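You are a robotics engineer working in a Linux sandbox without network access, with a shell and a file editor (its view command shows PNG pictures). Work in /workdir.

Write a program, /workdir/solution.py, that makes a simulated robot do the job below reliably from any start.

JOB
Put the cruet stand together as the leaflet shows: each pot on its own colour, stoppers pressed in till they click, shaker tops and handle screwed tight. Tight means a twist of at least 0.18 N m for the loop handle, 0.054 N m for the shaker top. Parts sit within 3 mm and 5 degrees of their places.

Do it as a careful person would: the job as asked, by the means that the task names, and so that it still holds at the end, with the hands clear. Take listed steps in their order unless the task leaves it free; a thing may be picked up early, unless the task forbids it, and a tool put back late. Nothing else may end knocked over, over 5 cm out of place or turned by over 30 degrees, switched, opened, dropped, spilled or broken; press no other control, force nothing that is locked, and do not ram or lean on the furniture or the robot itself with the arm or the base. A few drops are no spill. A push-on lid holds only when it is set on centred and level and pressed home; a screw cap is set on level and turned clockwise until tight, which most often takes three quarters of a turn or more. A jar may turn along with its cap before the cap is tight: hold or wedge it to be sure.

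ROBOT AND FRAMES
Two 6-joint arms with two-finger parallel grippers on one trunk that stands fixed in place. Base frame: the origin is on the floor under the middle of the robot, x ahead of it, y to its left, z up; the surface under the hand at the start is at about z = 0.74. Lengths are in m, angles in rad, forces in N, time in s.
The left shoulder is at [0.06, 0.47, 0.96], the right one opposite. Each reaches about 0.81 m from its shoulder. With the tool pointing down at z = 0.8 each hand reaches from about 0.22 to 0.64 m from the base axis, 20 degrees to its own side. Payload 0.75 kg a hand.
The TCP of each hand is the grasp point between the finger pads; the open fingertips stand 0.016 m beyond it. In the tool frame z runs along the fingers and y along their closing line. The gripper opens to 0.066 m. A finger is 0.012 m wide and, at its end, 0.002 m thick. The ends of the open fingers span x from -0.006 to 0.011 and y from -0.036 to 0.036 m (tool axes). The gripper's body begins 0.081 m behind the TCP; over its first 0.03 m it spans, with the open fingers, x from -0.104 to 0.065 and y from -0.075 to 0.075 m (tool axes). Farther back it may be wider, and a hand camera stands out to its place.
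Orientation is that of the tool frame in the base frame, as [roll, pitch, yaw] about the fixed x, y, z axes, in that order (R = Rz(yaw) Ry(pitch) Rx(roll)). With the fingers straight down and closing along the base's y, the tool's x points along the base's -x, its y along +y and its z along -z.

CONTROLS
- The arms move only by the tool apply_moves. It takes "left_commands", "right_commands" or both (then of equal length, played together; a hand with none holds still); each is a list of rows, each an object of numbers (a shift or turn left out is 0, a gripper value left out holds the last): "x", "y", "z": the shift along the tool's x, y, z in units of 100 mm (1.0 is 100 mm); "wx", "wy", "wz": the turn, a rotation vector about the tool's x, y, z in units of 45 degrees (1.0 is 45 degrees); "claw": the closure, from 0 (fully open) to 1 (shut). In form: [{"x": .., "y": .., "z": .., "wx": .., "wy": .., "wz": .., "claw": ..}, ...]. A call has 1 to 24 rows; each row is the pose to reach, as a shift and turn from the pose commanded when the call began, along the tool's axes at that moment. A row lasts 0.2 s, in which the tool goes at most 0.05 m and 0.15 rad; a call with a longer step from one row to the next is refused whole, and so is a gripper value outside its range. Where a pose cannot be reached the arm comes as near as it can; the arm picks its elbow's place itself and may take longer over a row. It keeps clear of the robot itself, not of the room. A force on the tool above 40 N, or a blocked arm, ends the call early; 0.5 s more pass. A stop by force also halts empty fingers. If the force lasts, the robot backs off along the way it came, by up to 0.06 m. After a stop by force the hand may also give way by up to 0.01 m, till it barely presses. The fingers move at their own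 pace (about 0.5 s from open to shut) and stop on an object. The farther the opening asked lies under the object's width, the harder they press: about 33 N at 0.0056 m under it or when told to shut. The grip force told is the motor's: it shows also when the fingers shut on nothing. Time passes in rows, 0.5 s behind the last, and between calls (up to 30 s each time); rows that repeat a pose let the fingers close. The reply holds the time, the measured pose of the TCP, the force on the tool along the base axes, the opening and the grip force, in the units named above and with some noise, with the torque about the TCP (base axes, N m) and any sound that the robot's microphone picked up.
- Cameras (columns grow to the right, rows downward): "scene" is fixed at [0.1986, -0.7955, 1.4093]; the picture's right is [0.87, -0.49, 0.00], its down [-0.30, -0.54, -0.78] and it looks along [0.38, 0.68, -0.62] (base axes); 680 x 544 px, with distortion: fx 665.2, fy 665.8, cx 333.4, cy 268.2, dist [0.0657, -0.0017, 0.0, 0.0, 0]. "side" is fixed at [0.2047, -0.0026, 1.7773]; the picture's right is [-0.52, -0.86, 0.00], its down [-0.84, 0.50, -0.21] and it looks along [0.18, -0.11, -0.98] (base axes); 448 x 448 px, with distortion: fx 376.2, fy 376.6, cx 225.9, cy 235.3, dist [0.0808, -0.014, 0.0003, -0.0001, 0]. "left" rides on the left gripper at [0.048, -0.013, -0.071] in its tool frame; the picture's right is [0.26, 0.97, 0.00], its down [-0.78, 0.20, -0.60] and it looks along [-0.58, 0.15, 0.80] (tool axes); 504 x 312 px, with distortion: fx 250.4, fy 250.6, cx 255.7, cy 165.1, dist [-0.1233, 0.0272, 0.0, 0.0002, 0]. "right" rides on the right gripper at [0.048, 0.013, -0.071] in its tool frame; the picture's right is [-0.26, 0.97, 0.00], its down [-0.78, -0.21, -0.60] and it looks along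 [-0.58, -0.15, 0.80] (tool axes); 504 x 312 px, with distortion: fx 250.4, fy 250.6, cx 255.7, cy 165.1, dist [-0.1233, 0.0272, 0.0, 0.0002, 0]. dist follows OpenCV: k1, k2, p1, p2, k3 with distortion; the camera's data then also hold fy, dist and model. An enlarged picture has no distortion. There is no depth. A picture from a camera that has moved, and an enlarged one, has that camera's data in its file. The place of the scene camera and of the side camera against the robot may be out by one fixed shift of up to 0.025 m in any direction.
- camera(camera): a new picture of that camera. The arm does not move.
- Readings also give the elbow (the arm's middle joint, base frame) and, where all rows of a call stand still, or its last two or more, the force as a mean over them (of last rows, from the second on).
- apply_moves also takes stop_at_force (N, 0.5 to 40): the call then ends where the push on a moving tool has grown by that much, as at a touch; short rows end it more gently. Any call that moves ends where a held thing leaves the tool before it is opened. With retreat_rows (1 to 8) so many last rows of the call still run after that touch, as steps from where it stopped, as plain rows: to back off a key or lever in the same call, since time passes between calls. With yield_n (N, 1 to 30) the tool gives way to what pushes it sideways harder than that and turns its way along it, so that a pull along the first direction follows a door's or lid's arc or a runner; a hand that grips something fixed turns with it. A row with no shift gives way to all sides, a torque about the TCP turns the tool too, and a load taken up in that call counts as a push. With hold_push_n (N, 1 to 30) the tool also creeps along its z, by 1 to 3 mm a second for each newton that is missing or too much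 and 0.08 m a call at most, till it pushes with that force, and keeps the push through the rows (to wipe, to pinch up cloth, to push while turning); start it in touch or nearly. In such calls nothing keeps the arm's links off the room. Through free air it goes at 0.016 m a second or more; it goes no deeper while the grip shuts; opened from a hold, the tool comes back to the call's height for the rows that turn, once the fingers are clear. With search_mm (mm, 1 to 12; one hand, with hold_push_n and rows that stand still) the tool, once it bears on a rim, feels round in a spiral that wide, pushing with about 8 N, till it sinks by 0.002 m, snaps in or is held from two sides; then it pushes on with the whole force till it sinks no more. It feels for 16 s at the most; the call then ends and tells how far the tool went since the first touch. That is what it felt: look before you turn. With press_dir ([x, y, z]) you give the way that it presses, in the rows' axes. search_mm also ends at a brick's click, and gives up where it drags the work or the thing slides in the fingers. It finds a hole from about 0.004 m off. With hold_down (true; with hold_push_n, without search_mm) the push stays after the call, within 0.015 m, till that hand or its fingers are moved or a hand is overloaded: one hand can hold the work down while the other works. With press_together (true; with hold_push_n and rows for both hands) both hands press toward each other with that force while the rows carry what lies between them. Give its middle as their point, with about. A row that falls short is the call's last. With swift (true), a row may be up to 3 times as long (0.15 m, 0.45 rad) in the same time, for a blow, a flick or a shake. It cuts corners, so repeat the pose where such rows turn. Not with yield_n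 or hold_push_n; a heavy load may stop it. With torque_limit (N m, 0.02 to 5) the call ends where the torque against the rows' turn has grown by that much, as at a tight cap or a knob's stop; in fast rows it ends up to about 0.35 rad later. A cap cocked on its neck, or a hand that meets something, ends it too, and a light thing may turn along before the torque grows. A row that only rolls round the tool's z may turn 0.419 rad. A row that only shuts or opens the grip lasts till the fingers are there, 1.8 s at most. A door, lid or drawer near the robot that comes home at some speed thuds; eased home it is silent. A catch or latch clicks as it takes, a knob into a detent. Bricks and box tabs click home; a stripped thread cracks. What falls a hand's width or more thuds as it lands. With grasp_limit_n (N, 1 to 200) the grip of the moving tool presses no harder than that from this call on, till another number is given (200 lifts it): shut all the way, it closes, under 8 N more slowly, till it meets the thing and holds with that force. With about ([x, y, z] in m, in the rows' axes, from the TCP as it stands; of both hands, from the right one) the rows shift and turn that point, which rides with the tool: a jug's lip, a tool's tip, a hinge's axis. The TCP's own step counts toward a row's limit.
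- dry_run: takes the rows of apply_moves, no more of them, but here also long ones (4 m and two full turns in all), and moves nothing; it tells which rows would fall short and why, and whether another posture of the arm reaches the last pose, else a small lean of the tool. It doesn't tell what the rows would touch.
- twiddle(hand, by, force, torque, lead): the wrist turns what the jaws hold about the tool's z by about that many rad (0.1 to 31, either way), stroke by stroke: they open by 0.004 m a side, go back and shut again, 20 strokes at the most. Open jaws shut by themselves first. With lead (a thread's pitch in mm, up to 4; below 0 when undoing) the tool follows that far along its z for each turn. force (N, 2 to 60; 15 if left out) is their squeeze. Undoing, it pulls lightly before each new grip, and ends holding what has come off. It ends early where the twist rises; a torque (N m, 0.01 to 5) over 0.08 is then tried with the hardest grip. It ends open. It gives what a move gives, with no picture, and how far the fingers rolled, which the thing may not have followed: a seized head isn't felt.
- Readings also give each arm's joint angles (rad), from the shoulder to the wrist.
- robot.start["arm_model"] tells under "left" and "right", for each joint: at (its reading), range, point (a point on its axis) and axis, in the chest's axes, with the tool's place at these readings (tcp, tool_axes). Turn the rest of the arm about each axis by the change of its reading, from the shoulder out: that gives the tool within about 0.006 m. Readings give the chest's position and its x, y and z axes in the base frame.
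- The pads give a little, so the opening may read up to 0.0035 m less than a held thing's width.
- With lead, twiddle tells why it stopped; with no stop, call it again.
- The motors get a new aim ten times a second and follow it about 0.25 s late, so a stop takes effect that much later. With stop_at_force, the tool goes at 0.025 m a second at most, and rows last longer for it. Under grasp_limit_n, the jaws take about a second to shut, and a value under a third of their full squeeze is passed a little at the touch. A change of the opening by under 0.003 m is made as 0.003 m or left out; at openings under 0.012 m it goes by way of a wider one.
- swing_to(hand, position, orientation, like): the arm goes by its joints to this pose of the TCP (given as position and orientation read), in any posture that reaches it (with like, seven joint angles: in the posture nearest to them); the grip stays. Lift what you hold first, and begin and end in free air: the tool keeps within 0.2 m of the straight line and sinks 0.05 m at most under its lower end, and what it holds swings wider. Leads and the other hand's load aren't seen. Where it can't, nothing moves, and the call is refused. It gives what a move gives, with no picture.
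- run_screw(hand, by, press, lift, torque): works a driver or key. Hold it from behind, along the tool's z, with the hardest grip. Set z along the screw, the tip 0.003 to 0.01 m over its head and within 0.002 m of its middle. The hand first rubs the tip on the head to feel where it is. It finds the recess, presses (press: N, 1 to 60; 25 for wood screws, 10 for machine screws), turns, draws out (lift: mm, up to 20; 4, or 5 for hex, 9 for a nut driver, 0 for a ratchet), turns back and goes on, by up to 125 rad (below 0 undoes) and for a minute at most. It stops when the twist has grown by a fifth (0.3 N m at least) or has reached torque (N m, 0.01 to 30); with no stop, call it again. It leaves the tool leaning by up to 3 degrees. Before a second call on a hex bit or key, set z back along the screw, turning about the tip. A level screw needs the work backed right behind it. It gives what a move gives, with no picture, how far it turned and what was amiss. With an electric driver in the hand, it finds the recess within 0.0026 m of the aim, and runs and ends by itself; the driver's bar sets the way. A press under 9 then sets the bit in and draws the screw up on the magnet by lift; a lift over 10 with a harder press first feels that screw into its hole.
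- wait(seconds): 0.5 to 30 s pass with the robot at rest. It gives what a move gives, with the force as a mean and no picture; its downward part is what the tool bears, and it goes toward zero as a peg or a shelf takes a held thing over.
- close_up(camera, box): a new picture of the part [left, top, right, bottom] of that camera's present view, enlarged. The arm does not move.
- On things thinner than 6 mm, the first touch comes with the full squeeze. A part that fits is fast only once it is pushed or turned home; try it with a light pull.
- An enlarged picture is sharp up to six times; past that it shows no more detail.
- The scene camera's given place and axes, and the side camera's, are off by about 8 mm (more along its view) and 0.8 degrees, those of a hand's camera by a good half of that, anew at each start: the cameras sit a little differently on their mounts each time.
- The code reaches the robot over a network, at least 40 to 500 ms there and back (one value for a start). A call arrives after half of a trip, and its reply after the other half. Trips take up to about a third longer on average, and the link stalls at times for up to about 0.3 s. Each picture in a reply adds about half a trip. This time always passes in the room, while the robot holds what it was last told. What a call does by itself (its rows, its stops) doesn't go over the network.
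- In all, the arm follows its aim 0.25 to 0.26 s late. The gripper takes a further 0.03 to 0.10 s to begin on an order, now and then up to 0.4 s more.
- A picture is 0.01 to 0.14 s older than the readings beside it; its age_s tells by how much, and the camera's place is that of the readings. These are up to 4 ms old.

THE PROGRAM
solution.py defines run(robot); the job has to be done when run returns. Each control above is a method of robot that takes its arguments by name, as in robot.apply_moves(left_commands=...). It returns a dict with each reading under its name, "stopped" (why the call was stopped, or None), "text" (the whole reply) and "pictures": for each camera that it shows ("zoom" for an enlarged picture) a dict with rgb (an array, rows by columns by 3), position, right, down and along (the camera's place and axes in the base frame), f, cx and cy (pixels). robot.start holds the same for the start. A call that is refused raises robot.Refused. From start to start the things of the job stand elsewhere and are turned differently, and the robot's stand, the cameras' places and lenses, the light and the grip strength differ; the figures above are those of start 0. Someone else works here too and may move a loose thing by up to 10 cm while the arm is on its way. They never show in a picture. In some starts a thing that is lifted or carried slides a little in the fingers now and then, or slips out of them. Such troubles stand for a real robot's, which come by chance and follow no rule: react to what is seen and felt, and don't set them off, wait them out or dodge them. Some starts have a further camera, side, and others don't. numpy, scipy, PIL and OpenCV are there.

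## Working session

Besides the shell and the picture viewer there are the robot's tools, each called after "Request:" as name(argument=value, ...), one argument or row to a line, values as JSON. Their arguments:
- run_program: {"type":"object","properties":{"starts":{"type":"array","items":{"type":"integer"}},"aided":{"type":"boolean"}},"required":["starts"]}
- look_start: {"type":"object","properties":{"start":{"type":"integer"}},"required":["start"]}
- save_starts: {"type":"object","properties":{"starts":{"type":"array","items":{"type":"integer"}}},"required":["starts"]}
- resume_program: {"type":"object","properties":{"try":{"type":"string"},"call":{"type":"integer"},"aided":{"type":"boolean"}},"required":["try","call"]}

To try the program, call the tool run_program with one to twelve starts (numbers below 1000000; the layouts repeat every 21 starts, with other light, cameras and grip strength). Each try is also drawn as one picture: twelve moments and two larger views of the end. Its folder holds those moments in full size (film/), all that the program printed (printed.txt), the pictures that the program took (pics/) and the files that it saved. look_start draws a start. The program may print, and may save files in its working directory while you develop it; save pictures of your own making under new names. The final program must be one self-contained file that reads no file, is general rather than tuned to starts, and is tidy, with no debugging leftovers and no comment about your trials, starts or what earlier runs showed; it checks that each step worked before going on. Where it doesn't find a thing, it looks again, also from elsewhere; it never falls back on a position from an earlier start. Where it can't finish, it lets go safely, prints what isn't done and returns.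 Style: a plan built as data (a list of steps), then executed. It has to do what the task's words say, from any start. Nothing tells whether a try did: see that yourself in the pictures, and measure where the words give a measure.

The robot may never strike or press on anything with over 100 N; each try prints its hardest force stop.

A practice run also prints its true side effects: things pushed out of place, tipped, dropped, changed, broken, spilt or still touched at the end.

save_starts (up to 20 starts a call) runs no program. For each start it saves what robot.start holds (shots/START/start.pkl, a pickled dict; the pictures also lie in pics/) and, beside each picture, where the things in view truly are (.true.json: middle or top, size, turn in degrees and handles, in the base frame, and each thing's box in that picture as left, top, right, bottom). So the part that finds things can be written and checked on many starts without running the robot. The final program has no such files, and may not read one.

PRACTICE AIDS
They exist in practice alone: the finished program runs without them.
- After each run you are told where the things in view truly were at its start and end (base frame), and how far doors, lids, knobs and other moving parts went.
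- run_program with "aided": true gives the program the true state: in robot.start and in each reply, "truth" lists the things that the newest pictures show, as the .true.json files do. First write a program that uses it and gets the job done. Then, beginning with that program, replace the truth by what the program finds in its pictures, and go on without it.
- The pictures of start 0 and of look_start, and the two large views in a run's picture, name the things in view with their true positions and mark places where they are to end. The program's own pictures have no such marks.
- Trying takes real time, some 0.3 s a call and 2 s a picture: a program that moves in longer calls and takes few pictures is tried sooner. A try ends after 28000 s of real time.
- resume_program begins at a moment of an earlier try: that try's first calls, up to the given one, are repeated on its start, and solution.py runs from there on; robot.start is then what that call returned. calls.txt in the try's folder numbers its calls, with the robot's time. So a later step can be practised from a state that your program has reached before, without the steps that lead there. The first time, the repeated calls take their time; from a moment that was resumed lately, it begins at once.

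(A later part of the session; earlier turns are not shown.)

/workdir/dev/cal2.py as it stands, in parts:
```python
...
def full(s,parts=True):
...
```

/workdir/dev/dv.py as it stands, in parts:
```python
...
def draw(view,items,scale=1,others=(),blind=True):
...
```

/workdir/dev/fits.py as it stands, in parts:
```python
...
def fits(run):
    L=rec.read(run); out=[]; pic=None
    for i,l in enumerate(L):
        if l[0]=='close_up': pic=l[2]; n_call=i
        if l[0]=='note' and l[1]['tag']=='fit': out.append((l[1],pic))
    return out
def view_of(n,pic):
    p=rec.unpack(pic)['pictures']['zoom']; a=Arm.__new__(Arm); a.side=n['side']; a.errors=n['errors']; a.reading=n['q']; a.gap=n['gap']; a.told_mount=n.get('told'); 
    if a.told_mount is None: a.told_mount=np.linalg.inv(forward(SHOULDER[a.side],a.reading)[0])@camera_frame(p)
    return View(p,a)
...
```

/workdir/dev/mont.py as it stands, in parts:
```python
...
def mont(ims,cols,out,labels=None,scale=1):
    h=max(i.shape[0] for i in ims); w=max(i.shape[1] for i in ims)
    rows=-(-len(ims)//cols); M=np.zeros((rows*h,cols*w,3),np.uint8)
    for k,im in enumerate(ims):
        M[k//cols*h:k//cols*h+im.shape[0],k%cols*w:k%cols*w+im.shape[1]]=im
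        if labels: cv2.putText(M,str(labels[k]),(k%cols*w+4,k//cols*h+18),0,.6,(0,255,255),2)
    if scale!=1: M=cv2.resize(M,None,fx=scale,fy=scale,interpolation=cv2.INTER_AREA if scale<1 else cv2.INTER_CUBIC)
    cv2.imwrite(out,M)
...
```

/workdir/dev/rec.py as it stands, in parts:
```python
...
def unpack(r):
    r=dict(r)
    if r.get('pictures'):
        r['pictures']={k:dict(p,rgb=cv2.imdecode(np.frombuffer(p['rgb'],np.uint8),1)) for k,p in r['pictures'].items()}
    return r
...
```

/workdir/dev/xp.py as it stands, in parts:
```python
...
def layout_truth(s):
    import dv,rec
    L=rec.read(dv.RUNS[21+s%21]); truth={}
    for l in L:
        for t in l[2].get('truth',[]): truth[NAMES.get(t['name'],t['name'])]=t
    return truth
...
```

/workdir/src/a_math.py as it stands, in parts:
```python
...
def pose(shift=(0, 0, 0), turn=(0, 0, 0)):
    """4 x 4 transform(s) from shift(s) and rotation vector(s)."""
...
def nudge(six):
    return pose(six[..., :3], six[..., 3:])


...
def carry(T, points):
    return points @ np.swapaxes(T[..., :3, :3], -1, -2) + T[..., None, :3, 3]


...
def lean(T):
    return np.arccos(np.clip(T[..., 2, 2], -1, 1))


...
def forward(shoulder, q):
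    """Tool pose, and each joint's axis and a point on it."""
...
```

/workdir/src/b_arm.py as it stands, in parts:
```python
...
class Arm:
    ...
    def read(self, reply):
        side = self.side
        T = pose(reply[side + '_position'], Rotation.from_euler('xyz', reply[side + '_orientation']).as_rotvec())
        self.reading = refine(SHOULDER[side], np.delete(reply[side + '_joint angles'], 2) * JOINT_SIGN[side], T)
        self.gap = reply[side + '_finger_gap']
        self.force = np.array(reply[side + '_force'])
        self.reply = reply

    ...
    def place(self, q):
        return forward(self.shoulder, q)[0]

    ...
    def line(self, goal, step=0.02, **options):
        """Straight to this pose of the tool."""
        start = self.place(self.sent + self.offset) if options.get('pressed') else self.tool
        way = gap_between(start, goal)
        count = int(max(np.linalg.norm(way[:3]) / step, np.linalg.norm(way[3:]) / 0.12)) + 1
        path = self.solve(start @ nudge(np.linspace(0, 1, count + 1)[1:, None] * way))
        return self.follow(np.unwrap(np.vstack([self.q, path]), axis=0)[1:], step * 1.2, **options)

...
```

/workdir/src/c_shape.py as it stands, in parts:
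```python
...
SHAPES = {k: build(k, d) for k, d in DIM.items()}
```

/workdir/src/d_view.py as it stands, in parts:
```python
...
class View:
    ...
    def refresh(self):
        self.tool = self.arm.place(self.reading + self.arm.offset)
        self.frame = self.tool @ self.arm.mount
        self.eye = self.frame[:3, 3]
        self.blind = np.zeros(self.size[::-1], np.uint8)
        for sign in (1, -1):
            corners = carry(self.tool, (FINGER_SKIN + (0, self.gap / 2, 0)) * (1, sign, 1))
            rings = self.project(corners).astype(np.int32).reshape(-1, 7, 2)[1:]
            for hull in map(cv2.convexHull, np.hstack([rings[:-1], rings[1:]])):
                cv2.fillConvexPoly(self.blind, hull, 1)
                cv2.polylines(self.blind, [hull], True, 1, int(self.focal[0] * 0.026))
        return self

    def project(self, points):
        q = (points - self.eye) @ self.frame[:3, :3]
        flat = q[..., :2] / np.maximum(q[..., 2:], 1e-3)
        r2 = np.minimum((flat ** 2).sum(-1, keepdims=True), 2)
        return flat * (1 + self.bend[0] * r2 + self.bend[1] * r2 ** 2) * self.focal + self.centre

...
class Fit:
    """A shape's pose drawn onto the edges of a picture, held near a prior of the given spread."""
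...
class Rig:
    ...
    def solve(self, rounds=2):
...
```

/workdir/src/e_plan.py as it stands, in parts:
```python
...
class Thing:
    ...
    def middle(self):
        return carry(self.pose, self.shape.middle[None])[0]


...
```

```bash
cd /workdir; export OMP_NUM_THREADS=1; cut -c1-170 runs/015_start63/log.txt; python3 dev/fits.py 015_start63 0:9
```

```text
[266 0] plan 2.1551617861144714 90.00000000000001
[271 425] measure vinegar stopper sup 0.73 share 1.00 [ 1.09  1.67 -1.69] [-6.4   0.23  0.  ]
[276 432] pick vinegar stopper right miss [-0.37 -3.47 -2.51] gap 18.2 hold [-28.74  -4.2   14.97] tilt 177.76987393621607
[282 444] measure vinegar stopper sup 0.82 share 0.53 [-2.67 -1.66  1.31] [4.15 1.19 0.  ]
[284 446] measure vinegar cruet sup 0.84 share 0.40 [-1.77  0.15 -0.81] [-0.08 -0.25  0.  ]
[289 452] hover 0.32672832687838954 [ 0.48 -0.61 -0.29]
[290 453]    cmd 11 [-1.02  0.87  9.37] [-0.6  0.3  2. ] []
[291 454]    cmd 8 [-0.1   1.58  8.64] [-0.4 -2.3  3.2] []
[292 455]    cmd 5 [0.57 1.68 5.74] [-1.9 -1.7  1.7] []
[293 456]    cmd 2 [0.34 1.32 2.65] [-1.1 -2.1  1.6] []
[294 457]    cmd -1 [0.98 1.63 1.27] [-1.9 -2.   3.6] []
[295 458]    cmd -4 [1.29 1.51 1.26] [-2.4 -3.6  6.4] []
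[297 460]   opened [-0.09  0.89  0.44]
[300 463] measure vinegar stopper sup 0.84 share 0.77 [ 0.05 -1.89 -0.93] [-0.61 -0.13  0.  ]
[301 463] truth vinegar stopper [[0.42, -0.122, 0.868], 163.0, 0]
[301 463] STATE stopper set
[308 478]   press 8 [-0.48 -1.07  7.78] [-0.6 -0.3  0.2] [] None
[309 480]   press 4 [-0.34 -1.23  3.64] [-0.1  0.3  2.2] [] None
[310 481]   press 0 [-0.16 -1.16 -0.26] [0.5 1.  2.8] [] None
[311 482]   press -4 [ 0.35 -0.69 -0.31] [-0.3 -1.5  8.7] [] None
[312 483]   press -8 [ 1.42  0.54 -0.32] [ 0.9  2.  12.4] [] None
[313 484]   press -12 [ 2.29  1.   -0.04] [ 0.1  0.  16.5] [] None
[314 485]   press -16 [3.11 1.91 0.34] [-1.9 -0.9 18.8] [] None
[315 486]   press -20 [4.8  3.27 0.47] [-0.1  1.3 20.1] [] None
[316 487]   press -24 [ 5.71  4.35 -0.  ] [ 0.   0.2 23.8] ['heard: snap'] None
[317 488]   press -28 [7.84 6.15 0.41] [ 0.   1.5 26.2] [] None
[320 491] truth vinegar stopper [[0.42, -0.121, 0.867], 163.0, 0]
[322 493] measure vinegar stopper sup 0.83 share 0.75 [ 0.86  0.7  -2.33] [ 0.69  0.27 -0.  ]
[322 493] STATE pressed
[326 498] measure first top sup 0.68 share 1.00 [-1.4  -0.53  0.05] [-0.04 -0.01  0.  ]
[331 505] pick first top right miss [ 0.56  0.4  -0.26] gap 34.4 hold [ 0.01  0.68 18.37] tilt 179.9587002585137
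[336 511] measure first top sup 0.72 share 0.82 [-1.07 -0.79  0.21] [-0.19  0.19 -0.  ]
[338 513] measure salt shaker sup 0.51 share 0.45 [-2.34  1.38 -0.41] [-1.04  0.91  0.  ]
[341 516] hover 0.607823313002977 [-0.13  0.25  0.54]
[342 518]    cmd 9 [ 0.3  -0.21  9.99] [0.  0.5 1.9] []
[343 518]    cmd 7 [ 0.13 -0.47  7.65] [0.  0.2 2.3] []
[344 520]    cmd 5 [ 0.34 -0.5   5.57] [-0.2  0.3  0.8] []
[345 520]    cmd 3 [ 0.49 -0.53  5.36] [-0.1  0.3  6.4] []
[346 522]    cmd 1 [ 0.83 -0.42  5.39] [-0.4  0.1  8.9] []
[347 522]    cmd -1 [ 1.34 -0.22  5.41] [-2.  -0.8 11.6] []
[348 524]    cmd -3 [2.03 0.33 5.38] [-2.2 -1.5 13.7] []
[349 525]    cmd -5 [2.71 0.39 5.42] [-3.6 -1.2 14.2] []
[350 526] [31.41 39.93 74.44  2.19 65.32 24.25]
[350 526] STATE top held
[351 526] truth first top [[0.481, -0.198, 0.82], -23.0, 3]
8
```

View /workdir/tmp/m.png

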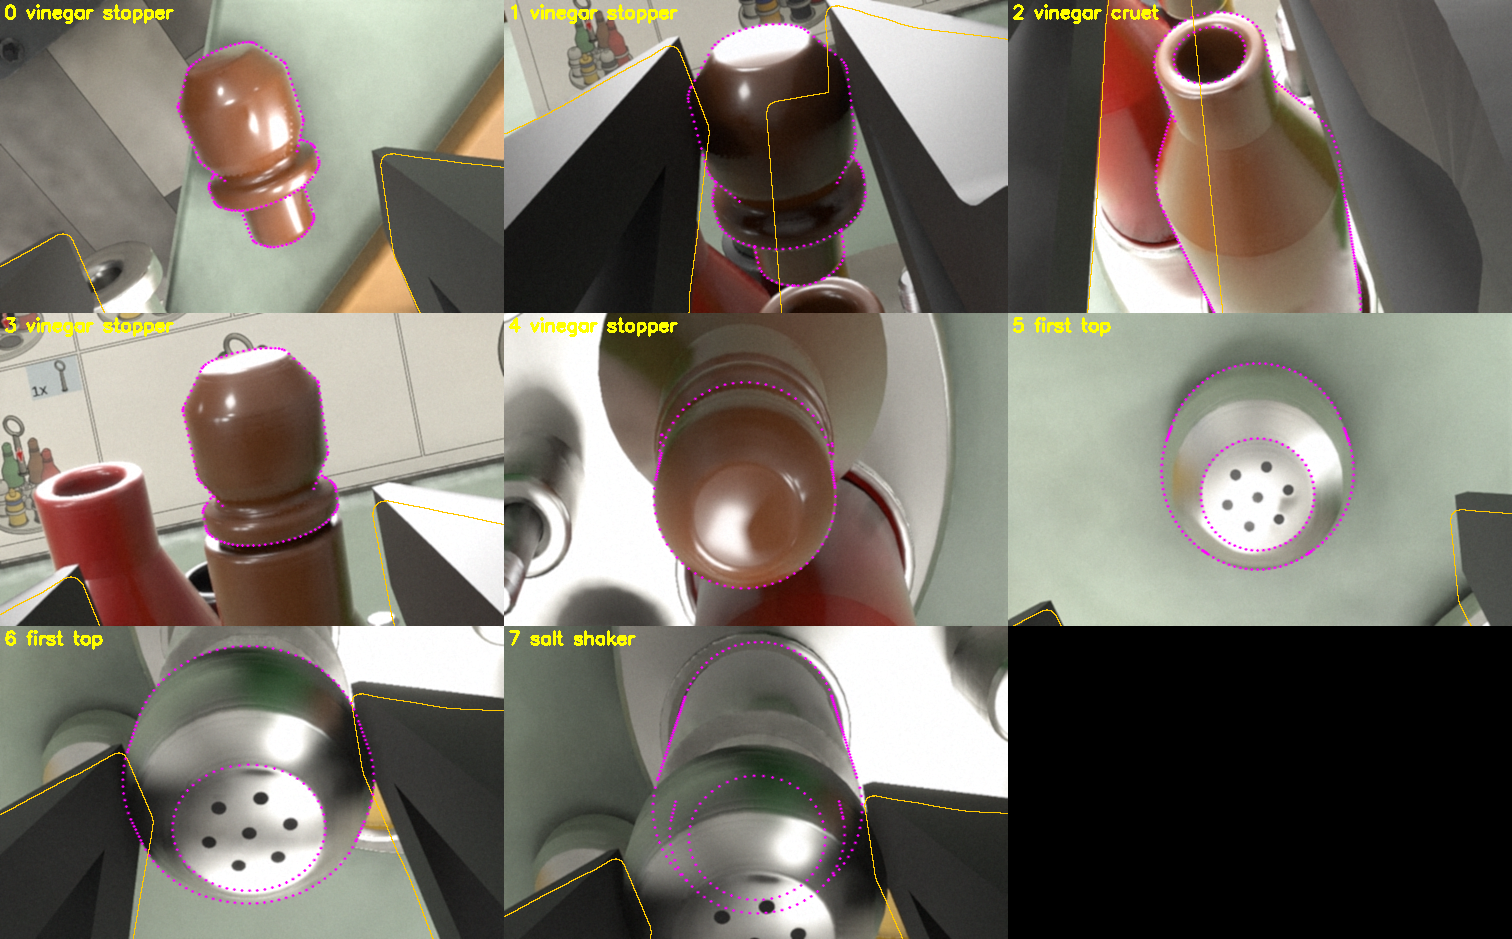

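```bash
cd /workdir; export OMP_NUM_THREADS=1
python3 - <<'E'
import sys; sys.path[:0]=['/workdir/dev']
from fits import *; import xp
for n,t in xp.layout_truth(0).items():
    if n in xp.KINDS: print(n,t['size'],end='; ')
F=fits('014_start63'); ims=[]
for i in (4,8): 
    n,pic=F[i]; v=view_of(n,pic); print(n['name']); ims+=[cv2.resize(v.rgb[:,:,::-1],None,fx=1.6,fy=1.6,interpolation=cv2.INTER_CUBIC),draw(v,[(SHAPES['base'],n['pose'])],1.6)]
F=fits('014_start60'); n,pic=F[3]; v=view_of(n,pic)
mont(ims[:2]+[cv2.resize(v.rgb[:,:,::-1],None,fx=1.6,fy=1.6,interpolation=cv2.INTER_CUBIC),cv2.resize(view_of(*F[5]).rgb[:,:,::-1],None,fx=1.6,fy=1.6,interpolation=cv2.INTER_CUBIC)],2,'tmp/m.png')
E
cat dev/dim2.py
```

```text
base [0.171, 0.172, 0.074]; collar [0.02, 0.019, 0.03]; gallery [0.147, 0.159, 0.02]; oil cruet [0.042, 0.041, 0.108]; vinegar cruet [0.042, 0.041, 0.108]; sauce cruet [0.042, 0.041, 0.108]; salt shaker [0.036, 0.035, 0.061]; crock [0.036, 0.035, 0.052]; liner [0.036, 0.035, 0.051]; lid [0.036, 0.035, 0.027]; pepper shaker [0.036, 0.035, 0.061]; handle [0.052, 0.024, 0.143]; oil stopper [0.021, 0.021, 0.035]; vinegar stopper [0.021, 0.021, 0.035]; sauce stopper [0.021, 0.021, 0.035]; first top [0.036, 0.035, 0.02]; base
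base
from dim import *
build=lambda k,d:c_shape.build(k,d).polished() if k in POL else c_shape.build(k,d)
def refit(k,d,D,iters=5,fixed=(),sig=1.5):
    d=dict(d); d0=dict(d); names=[n for n in d if n not in fixed]; n=len(names)
    for it in range(iters):
        sh=build(k,d); alt=[build(k,dict(d,**{m:d[m]+.15})) for m in names]; A=np.eye(n)/sig**2; b=-A@np.array([d[m]-d0[m] for m in names]); sup=[]
        for x in D:
            v=x['view']; f=Fit(v,sh,x['pose'],x['spread'],x['oth'],prior=x['prior'],reach=1.3*MM)
            if f.support<.3: continue
            x['pose']=f.pose; x['support']=f.support; sup.append(f.support); P,uv,nrm,res,w,J=f.detail; uv,nrm=v.trace(f.pose,P,np.zeros_like(P))[0],nrm; G=np.zeros((len(P),n))
            px=v.pixel(carry(f.pose,sh.middle[None])[0])/MM
            for j,a in enumerate(alt):
                P2,t2=v.outline(a,f.pose); u2,n2=v.trace(f.pose,P2,t2); dist,i=cKDTree(P2).query(P)
                G[:,j]=np.where(dist<1.3*MM,((u2[i]-uv)*nrm).sum(1)/.15,0); G[np.abs(G[:,j])*px>2.5,j]=0
            W=w/max(1,.2/px)**2/max(1,len(P)/60); JW=J.T*W; H=np.linalg.inv(JW@J+np.diag(x['spread']**-2.)); L=JW@G
            A+=G.T*W@G-L.T@H@L; b+=G.T*W@res-L.T@H@(JW@res-gap_between(x['prior'],f.pose)/x['spread']**2)
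        step=np.linalg.solve(A,b)
        for m,s in zip(names,step): d[m]=round(float(d[m]+np.clip(1.3*s,-1,1)),2)
        for m in d:
            if m in('c','ci','co','ch','hc','cn','cf'): d[m]=max(d[m],.2)
    print(k,'sup %.2f n %d'%(np.mean(sup),len(sup)),' '.join('%s %.2f(%+.1f~%.1f)'%(m,d[m],d[m]-d0[m],e) for m,e in zip(names,np.sqrt(np.diag(np.linalg.inv(A))))))
    return d
if __name__=='__main__':
    D=pickle.load(open('tmp/dim.pkl','rb')); out=json.load(open('dev/DIM.json')) if os.path.exists('dev/DIM.json') else {}
    for k in sys.argv[1:]:
        out[k]=refit(k,DIM[k],[x for x in D if x["kind"]==k],7,("h","zf","H") if k=="base" else ("shiny",))
    json.dump(out,open('dev/DIM.json','w')); pickle.dump(D,open('tmp/dim.pkl','wb'))
```

View /workdir/tmp/m.png

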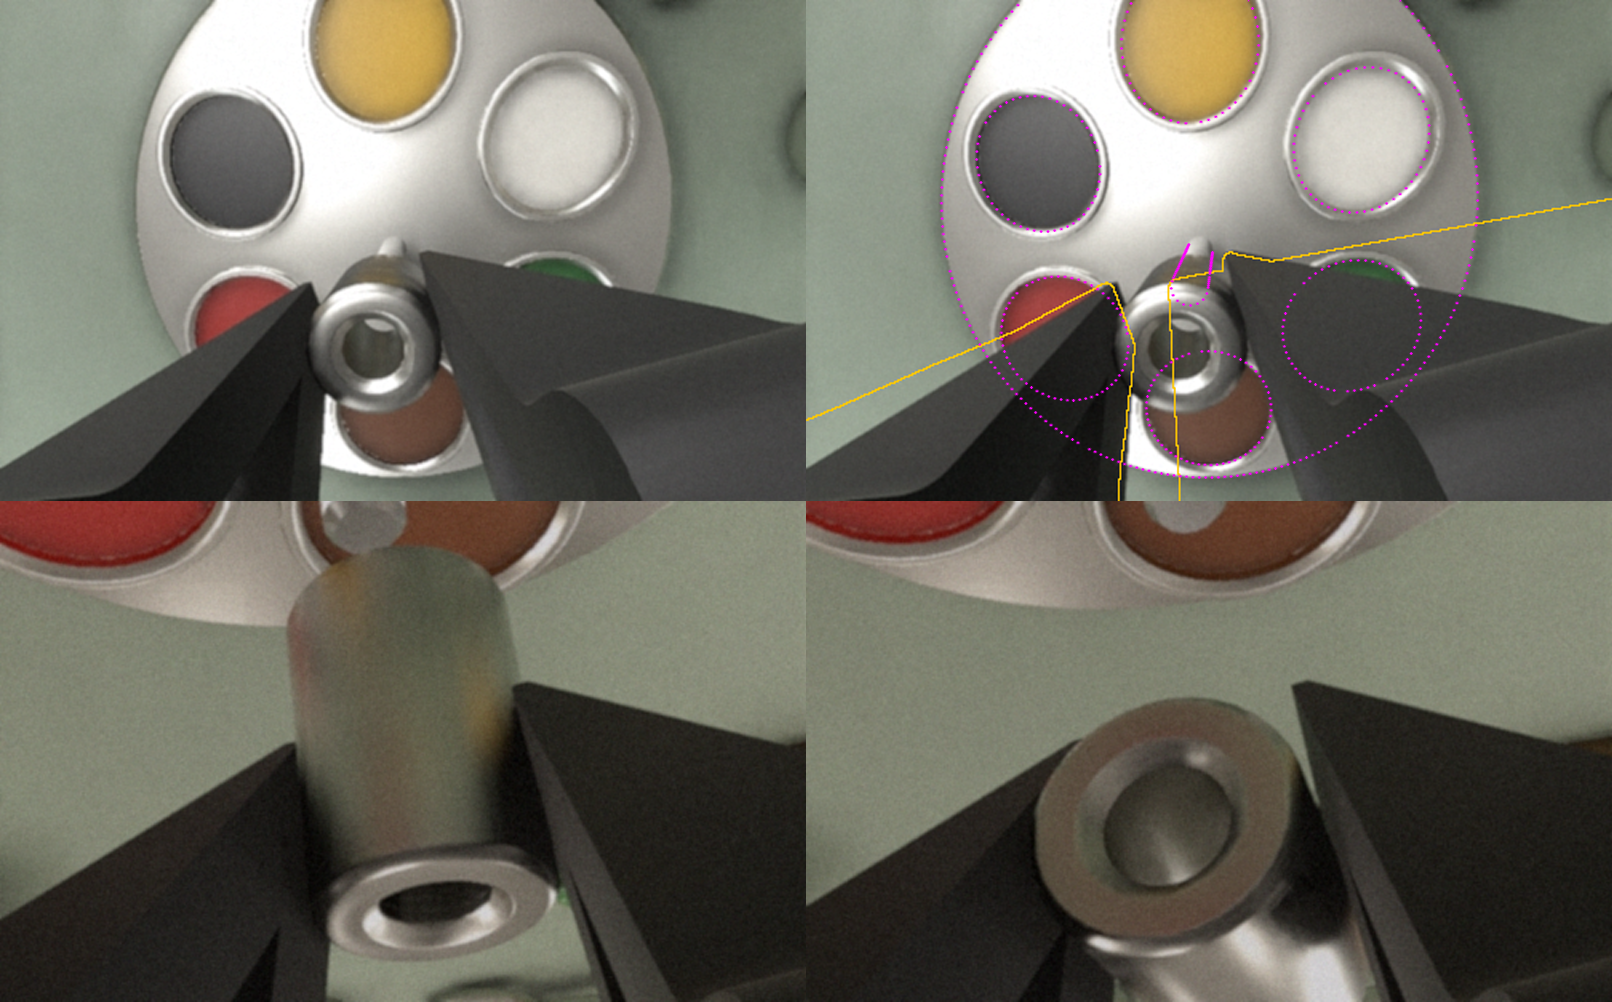

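```bash
cd /workdir; export OMP_NUM_THREADS=1; python3 - <<'E'
s=open('src/d_view.py').read()
s=s.replace("""            rings = self.project(corners).astype(np.int32).reshape(-1, 7, 2)[1:]
            for hull in map(cv2.convexHull, np.hstack([rings[:-1], rings[1:]])):
""","""            rings = self.project(corners).astype(np.int32).reshape(-1, 7, 2)[2:]
            for hull in map(cv2.convexHull, np.hstack([rings[:-1], rings[1:]])):
""")
s=s.replace("""        flat = q[..., :2] / np.maximum(q[..., 2:], 1e-3)
""","""        flat = q[..., :2] / np.maximum(q[..., 2:], 0.2 * np.abs(q[..., :2]).sum(-1, keepdims=True) + 1e-6)
""")
open('src/d_view.py','w').write(s)
E
cat > dev/zb.py <<'E'
from fits import *; import xp,c_shape
rows={}
for run in sys.argv[1:]:
    for n,pic in fits(run):
        k=xp.KINDS[n['name']]; T=n['prior']
        if lean(T)>.01 or abs(T[2,3]-TABLE)>.0015: continue
        v=view_of(n,pic); T=n['pose'].copy(); sp=np.array([.003,.003,.004,.002,.002,.02 if k in('base','gallery') else .001])
        f=Fit(v,SHAPES[k],T,sp,[(SHAPES[a],b) for a,b in n['others']],reach=1.2*MM); f=Fit(v,SHAPES[k],f.pose,sp,[(SHAPES[a],b) for a,b in n['others']],reach=1.2*MM)
        d=np.linalg.norm(v.eye-carry(f.pose,SHAPES[k].middle[None])[0])
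        if f.support>.5: rows.setdefault(k,[]).append('%.1f@%.0f'%((f.pose[2,3]-TABLE)*1e3,d*1e3))
for k,r in rows.items(): print(k,*r)
E
python3 dev/zb.py 014_start63 014_start60 015_start63 012_start63 012_start60 2>&1 | tail -12
cat > dev/stiff.py <<'E'
from dv import *
L=[l for l in rec.read(sys.argv[1]) if l[0]!='note']; n0=int(sys.argv[2]); st=rec.unpack(rec.read('014_start63')[0][2]); a=Arm(type('R',(),dict(start=st)),'right')
i0,i1=int(sys.argv[3])-n0,int(sys.argv[4])-n0
a.read(L[i0][2]); q0=a.reading; c0=a.aim(q0,np.zeros(6)); C=a.place(c0); F0=a.force; M0=np.array(L[i0][2]['right_torque'])
for i in range(i0+1,i1+1):
    name,k,r=L[i]; row=k['right_commands'][-1]; C=C@nudge(np.array([row[c] for c in('x','y','z','wx','wy','wz')])*np.repeat([.1,np.pi/4],3)); a.read(r)
    T,ax,pt=forward(a.shoulder,a.reading); J=np.hstack([np.cross(ax,T[:3,3]-pt),ax]); tau=J@np.r_[a.force,r['right_torque']]
    print(i+n0,'dq',(a.reading-q0)/DEG,'err',((a.solve(C)-c0)-(a.reading-q0))/DEG,'tau',tau)
E
python3 dev/stiff.py 015_start63 266 308 317
```

```text
base 0.1@144 -0.6@163 -1.5@156 -1.1@219 -2.1@179 1.4@141 0.2@162 0.4@138 0.6@138 -1.1@147 0.4@149 1.2@154
collar -2.5@154 0.3@147
cruet -0.6@187 -0.8@186 -0.8@178
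shaker -0.6@157 -1.7@155
top 0.1@141
309 dq [-0.06  0.39  0.14  0.1  -0.28 -0.23] err [ 0.06 -0.19  0.3  -0.1  -0.35  0.23] tau [ 0.15 -1.03 -0.58  0.01  0.07 -0.01]
310 dq [-0.07  0.62  0.49  0.1  -0.88 -0.23] err [ 0.07 -0.21  0.36 -0.1  -0.38  0.23] tau [ 0.21 -1.44 -1.05  0.09 -0.16 -0.02]
311 dq [-0.07  0.6   0.54  0.1  -1.14 -0.19] err [ 0.07  0.03  0.72 -0.11 -0.74  0.19] tau [-0.47 -4.16 -1.98 -0.22  0.46  0.03]
312 dq [-0.05  0.58  0.58  0.1  -1.65 -0.11] err [ 0.05  0.27  1.07 -0.1  -0.85  0.12] tau [ 0.41 -6.18 -3.88  0.13 -0.13  0.01]
313 dq [-0.11  0.33  0.97  0.17 -2.38 -0.21] err [ 0.1   0.75  1.07 -0.17 -0.74  0.21] tau [-0.04 -8.1  -4.5  -0.08  0.31  0.01]
314 dq [-0.1   0.27  0.99  0.18 -2.75 -0.2 ] err [ 0.09  1.05  1.41 -0.18 -0.98  0.2 ] tau [ 0.31 -9.17 -4.63  0.09  0.7   0.01]
315 dq [-0.11  0.29  0.95  0.16 -3.31 -0.2 ] err [ 0.1   1.27  1.81 -0.17 -1.02  0.21] tau [  0.51 -10.09  -5.86   0.15   0.05  -0.  ]
316 dq [-0.08  0.24  1.15  0.11 -3.98 -0.11] err [ 0.06  1.59  1.95 -0.12 -0.95  0.11] tau [  0.03 -11.87  -6.69  -0.04   0.24   0.04]
317 dq [-0.11  0.14  1.27  0.17 -4.91 -0.24] err [ 0.1   1.95  2.16 -0.18 -0.61  0.24] tau [  0.5  -13.26  -7.76   0.23  -0.06   0.06]
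```

```bash
cd /workdir; export OMP_NUM_THREADS=1; cat > dev/stiff2.py <<'E'
from dv import *
X=[];Y=[]
for run in ('014_start63','014_start60','012_start63','012_start60'):
    L=[l for l in rec.read(run) if l[0]!='note']; st=rec.unpack(L[0][2]); a=Arm(type('R',(),dict(start=st)),'right'); prev=None; slack=np.zeros(6)
    def tau(r):
        T,ax,pt=forward(a.shoulder,a.reading); return np.hstack([np.cross(ax,T[:3,3]-pt),ax])@np.r_[r['right_force'],r['right_torque']]
    for name,k,r in L[1:]:
        if 'right_position' not in r: continue
        q0=a.reading; a.read(r); t=tau(r)
        if 'right_commands' in k and prev is not None and not r['stopped'] and len(k)==1 and np.abs(a.reading-q0).max()<.06:
            row=k['right_commands'][-1]; c0=a.aim(q0,0); C=a.place(c0)@nudge(np.array([row[c] for c in('x','y','z','wx','wy','wz')])*np.repeat([.1,np.pi/4],3))
            X.append(t-prev); Y.append((a.solve(C)-a.aim(a.reading,0))/DEG)
        prev=t
X,Y=np.array(X),np.array(Y); print(len(X))
for j in range(6):
    x,y=X[:,j],Y[:,j]; ok=np.abs(y)<6; x,y=x[ok],y[ok]; print(j,'deg/Nm %.3f .. %.3f'%(-(x@y)/(x@x),-(y@y)/(x@y)),'corr %.2f'%np.corrcoef(x,y)[0,1],'sd tau %.2f'%x.std())
E
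python3 dev/stiff2.py
```

```text
180
0 deg/Nm 0.415 .. 1.244 corr -0.58 sd tau 0.58
1 deg/Nm 0.370 .. 0.873 corr -0.64 sd tau 1.69
2 deg/Nm 0.292 .. 0.523 corr -0.75 sd tau 1.40
3 deg/Nm -0.112 .. -11.941 corr 0.10 sd tau 0.20
4 deg/Nm 0.093 .. 1.424 corr -0.25 sd tau 0.85
5 deg/Nm 2.650 .. 12.339 corr -0.46 sd tau 0.06
```

```bash
cd /workdir; export OMP_NUM_THREADS=1; cat >> dev/stiff2.py <<'E'
im=np.full((260,6*260,3),255,np.uint8)
for j in range(6):
    sx=(3,6,4,1,1.5,.3)[j]
    cv2.line(im,(260*j,130),(260*j+255,130),(200,200,200)); cv2.line(im,(260*j+130,0),(260*j+130,260),(200,200,200))
    for x,y in zip(X[:,j],Y[:,j]):
        if abs(x)<sx and abs(y)<2: cv2.circle(im,(int(260*j+130-x/sx*125),int(130-y/2*125)),2,(0,0,0),-1)
    cv2.putText(im,'%g Nm, 2 deg'%sx,(260*j+5,15),0,.45,(0,0,255))
cv2.imwrite('tmp/m.png',im)
E
python3 dev/stiff2.py >/dev/null
```

```text
(no output)
```

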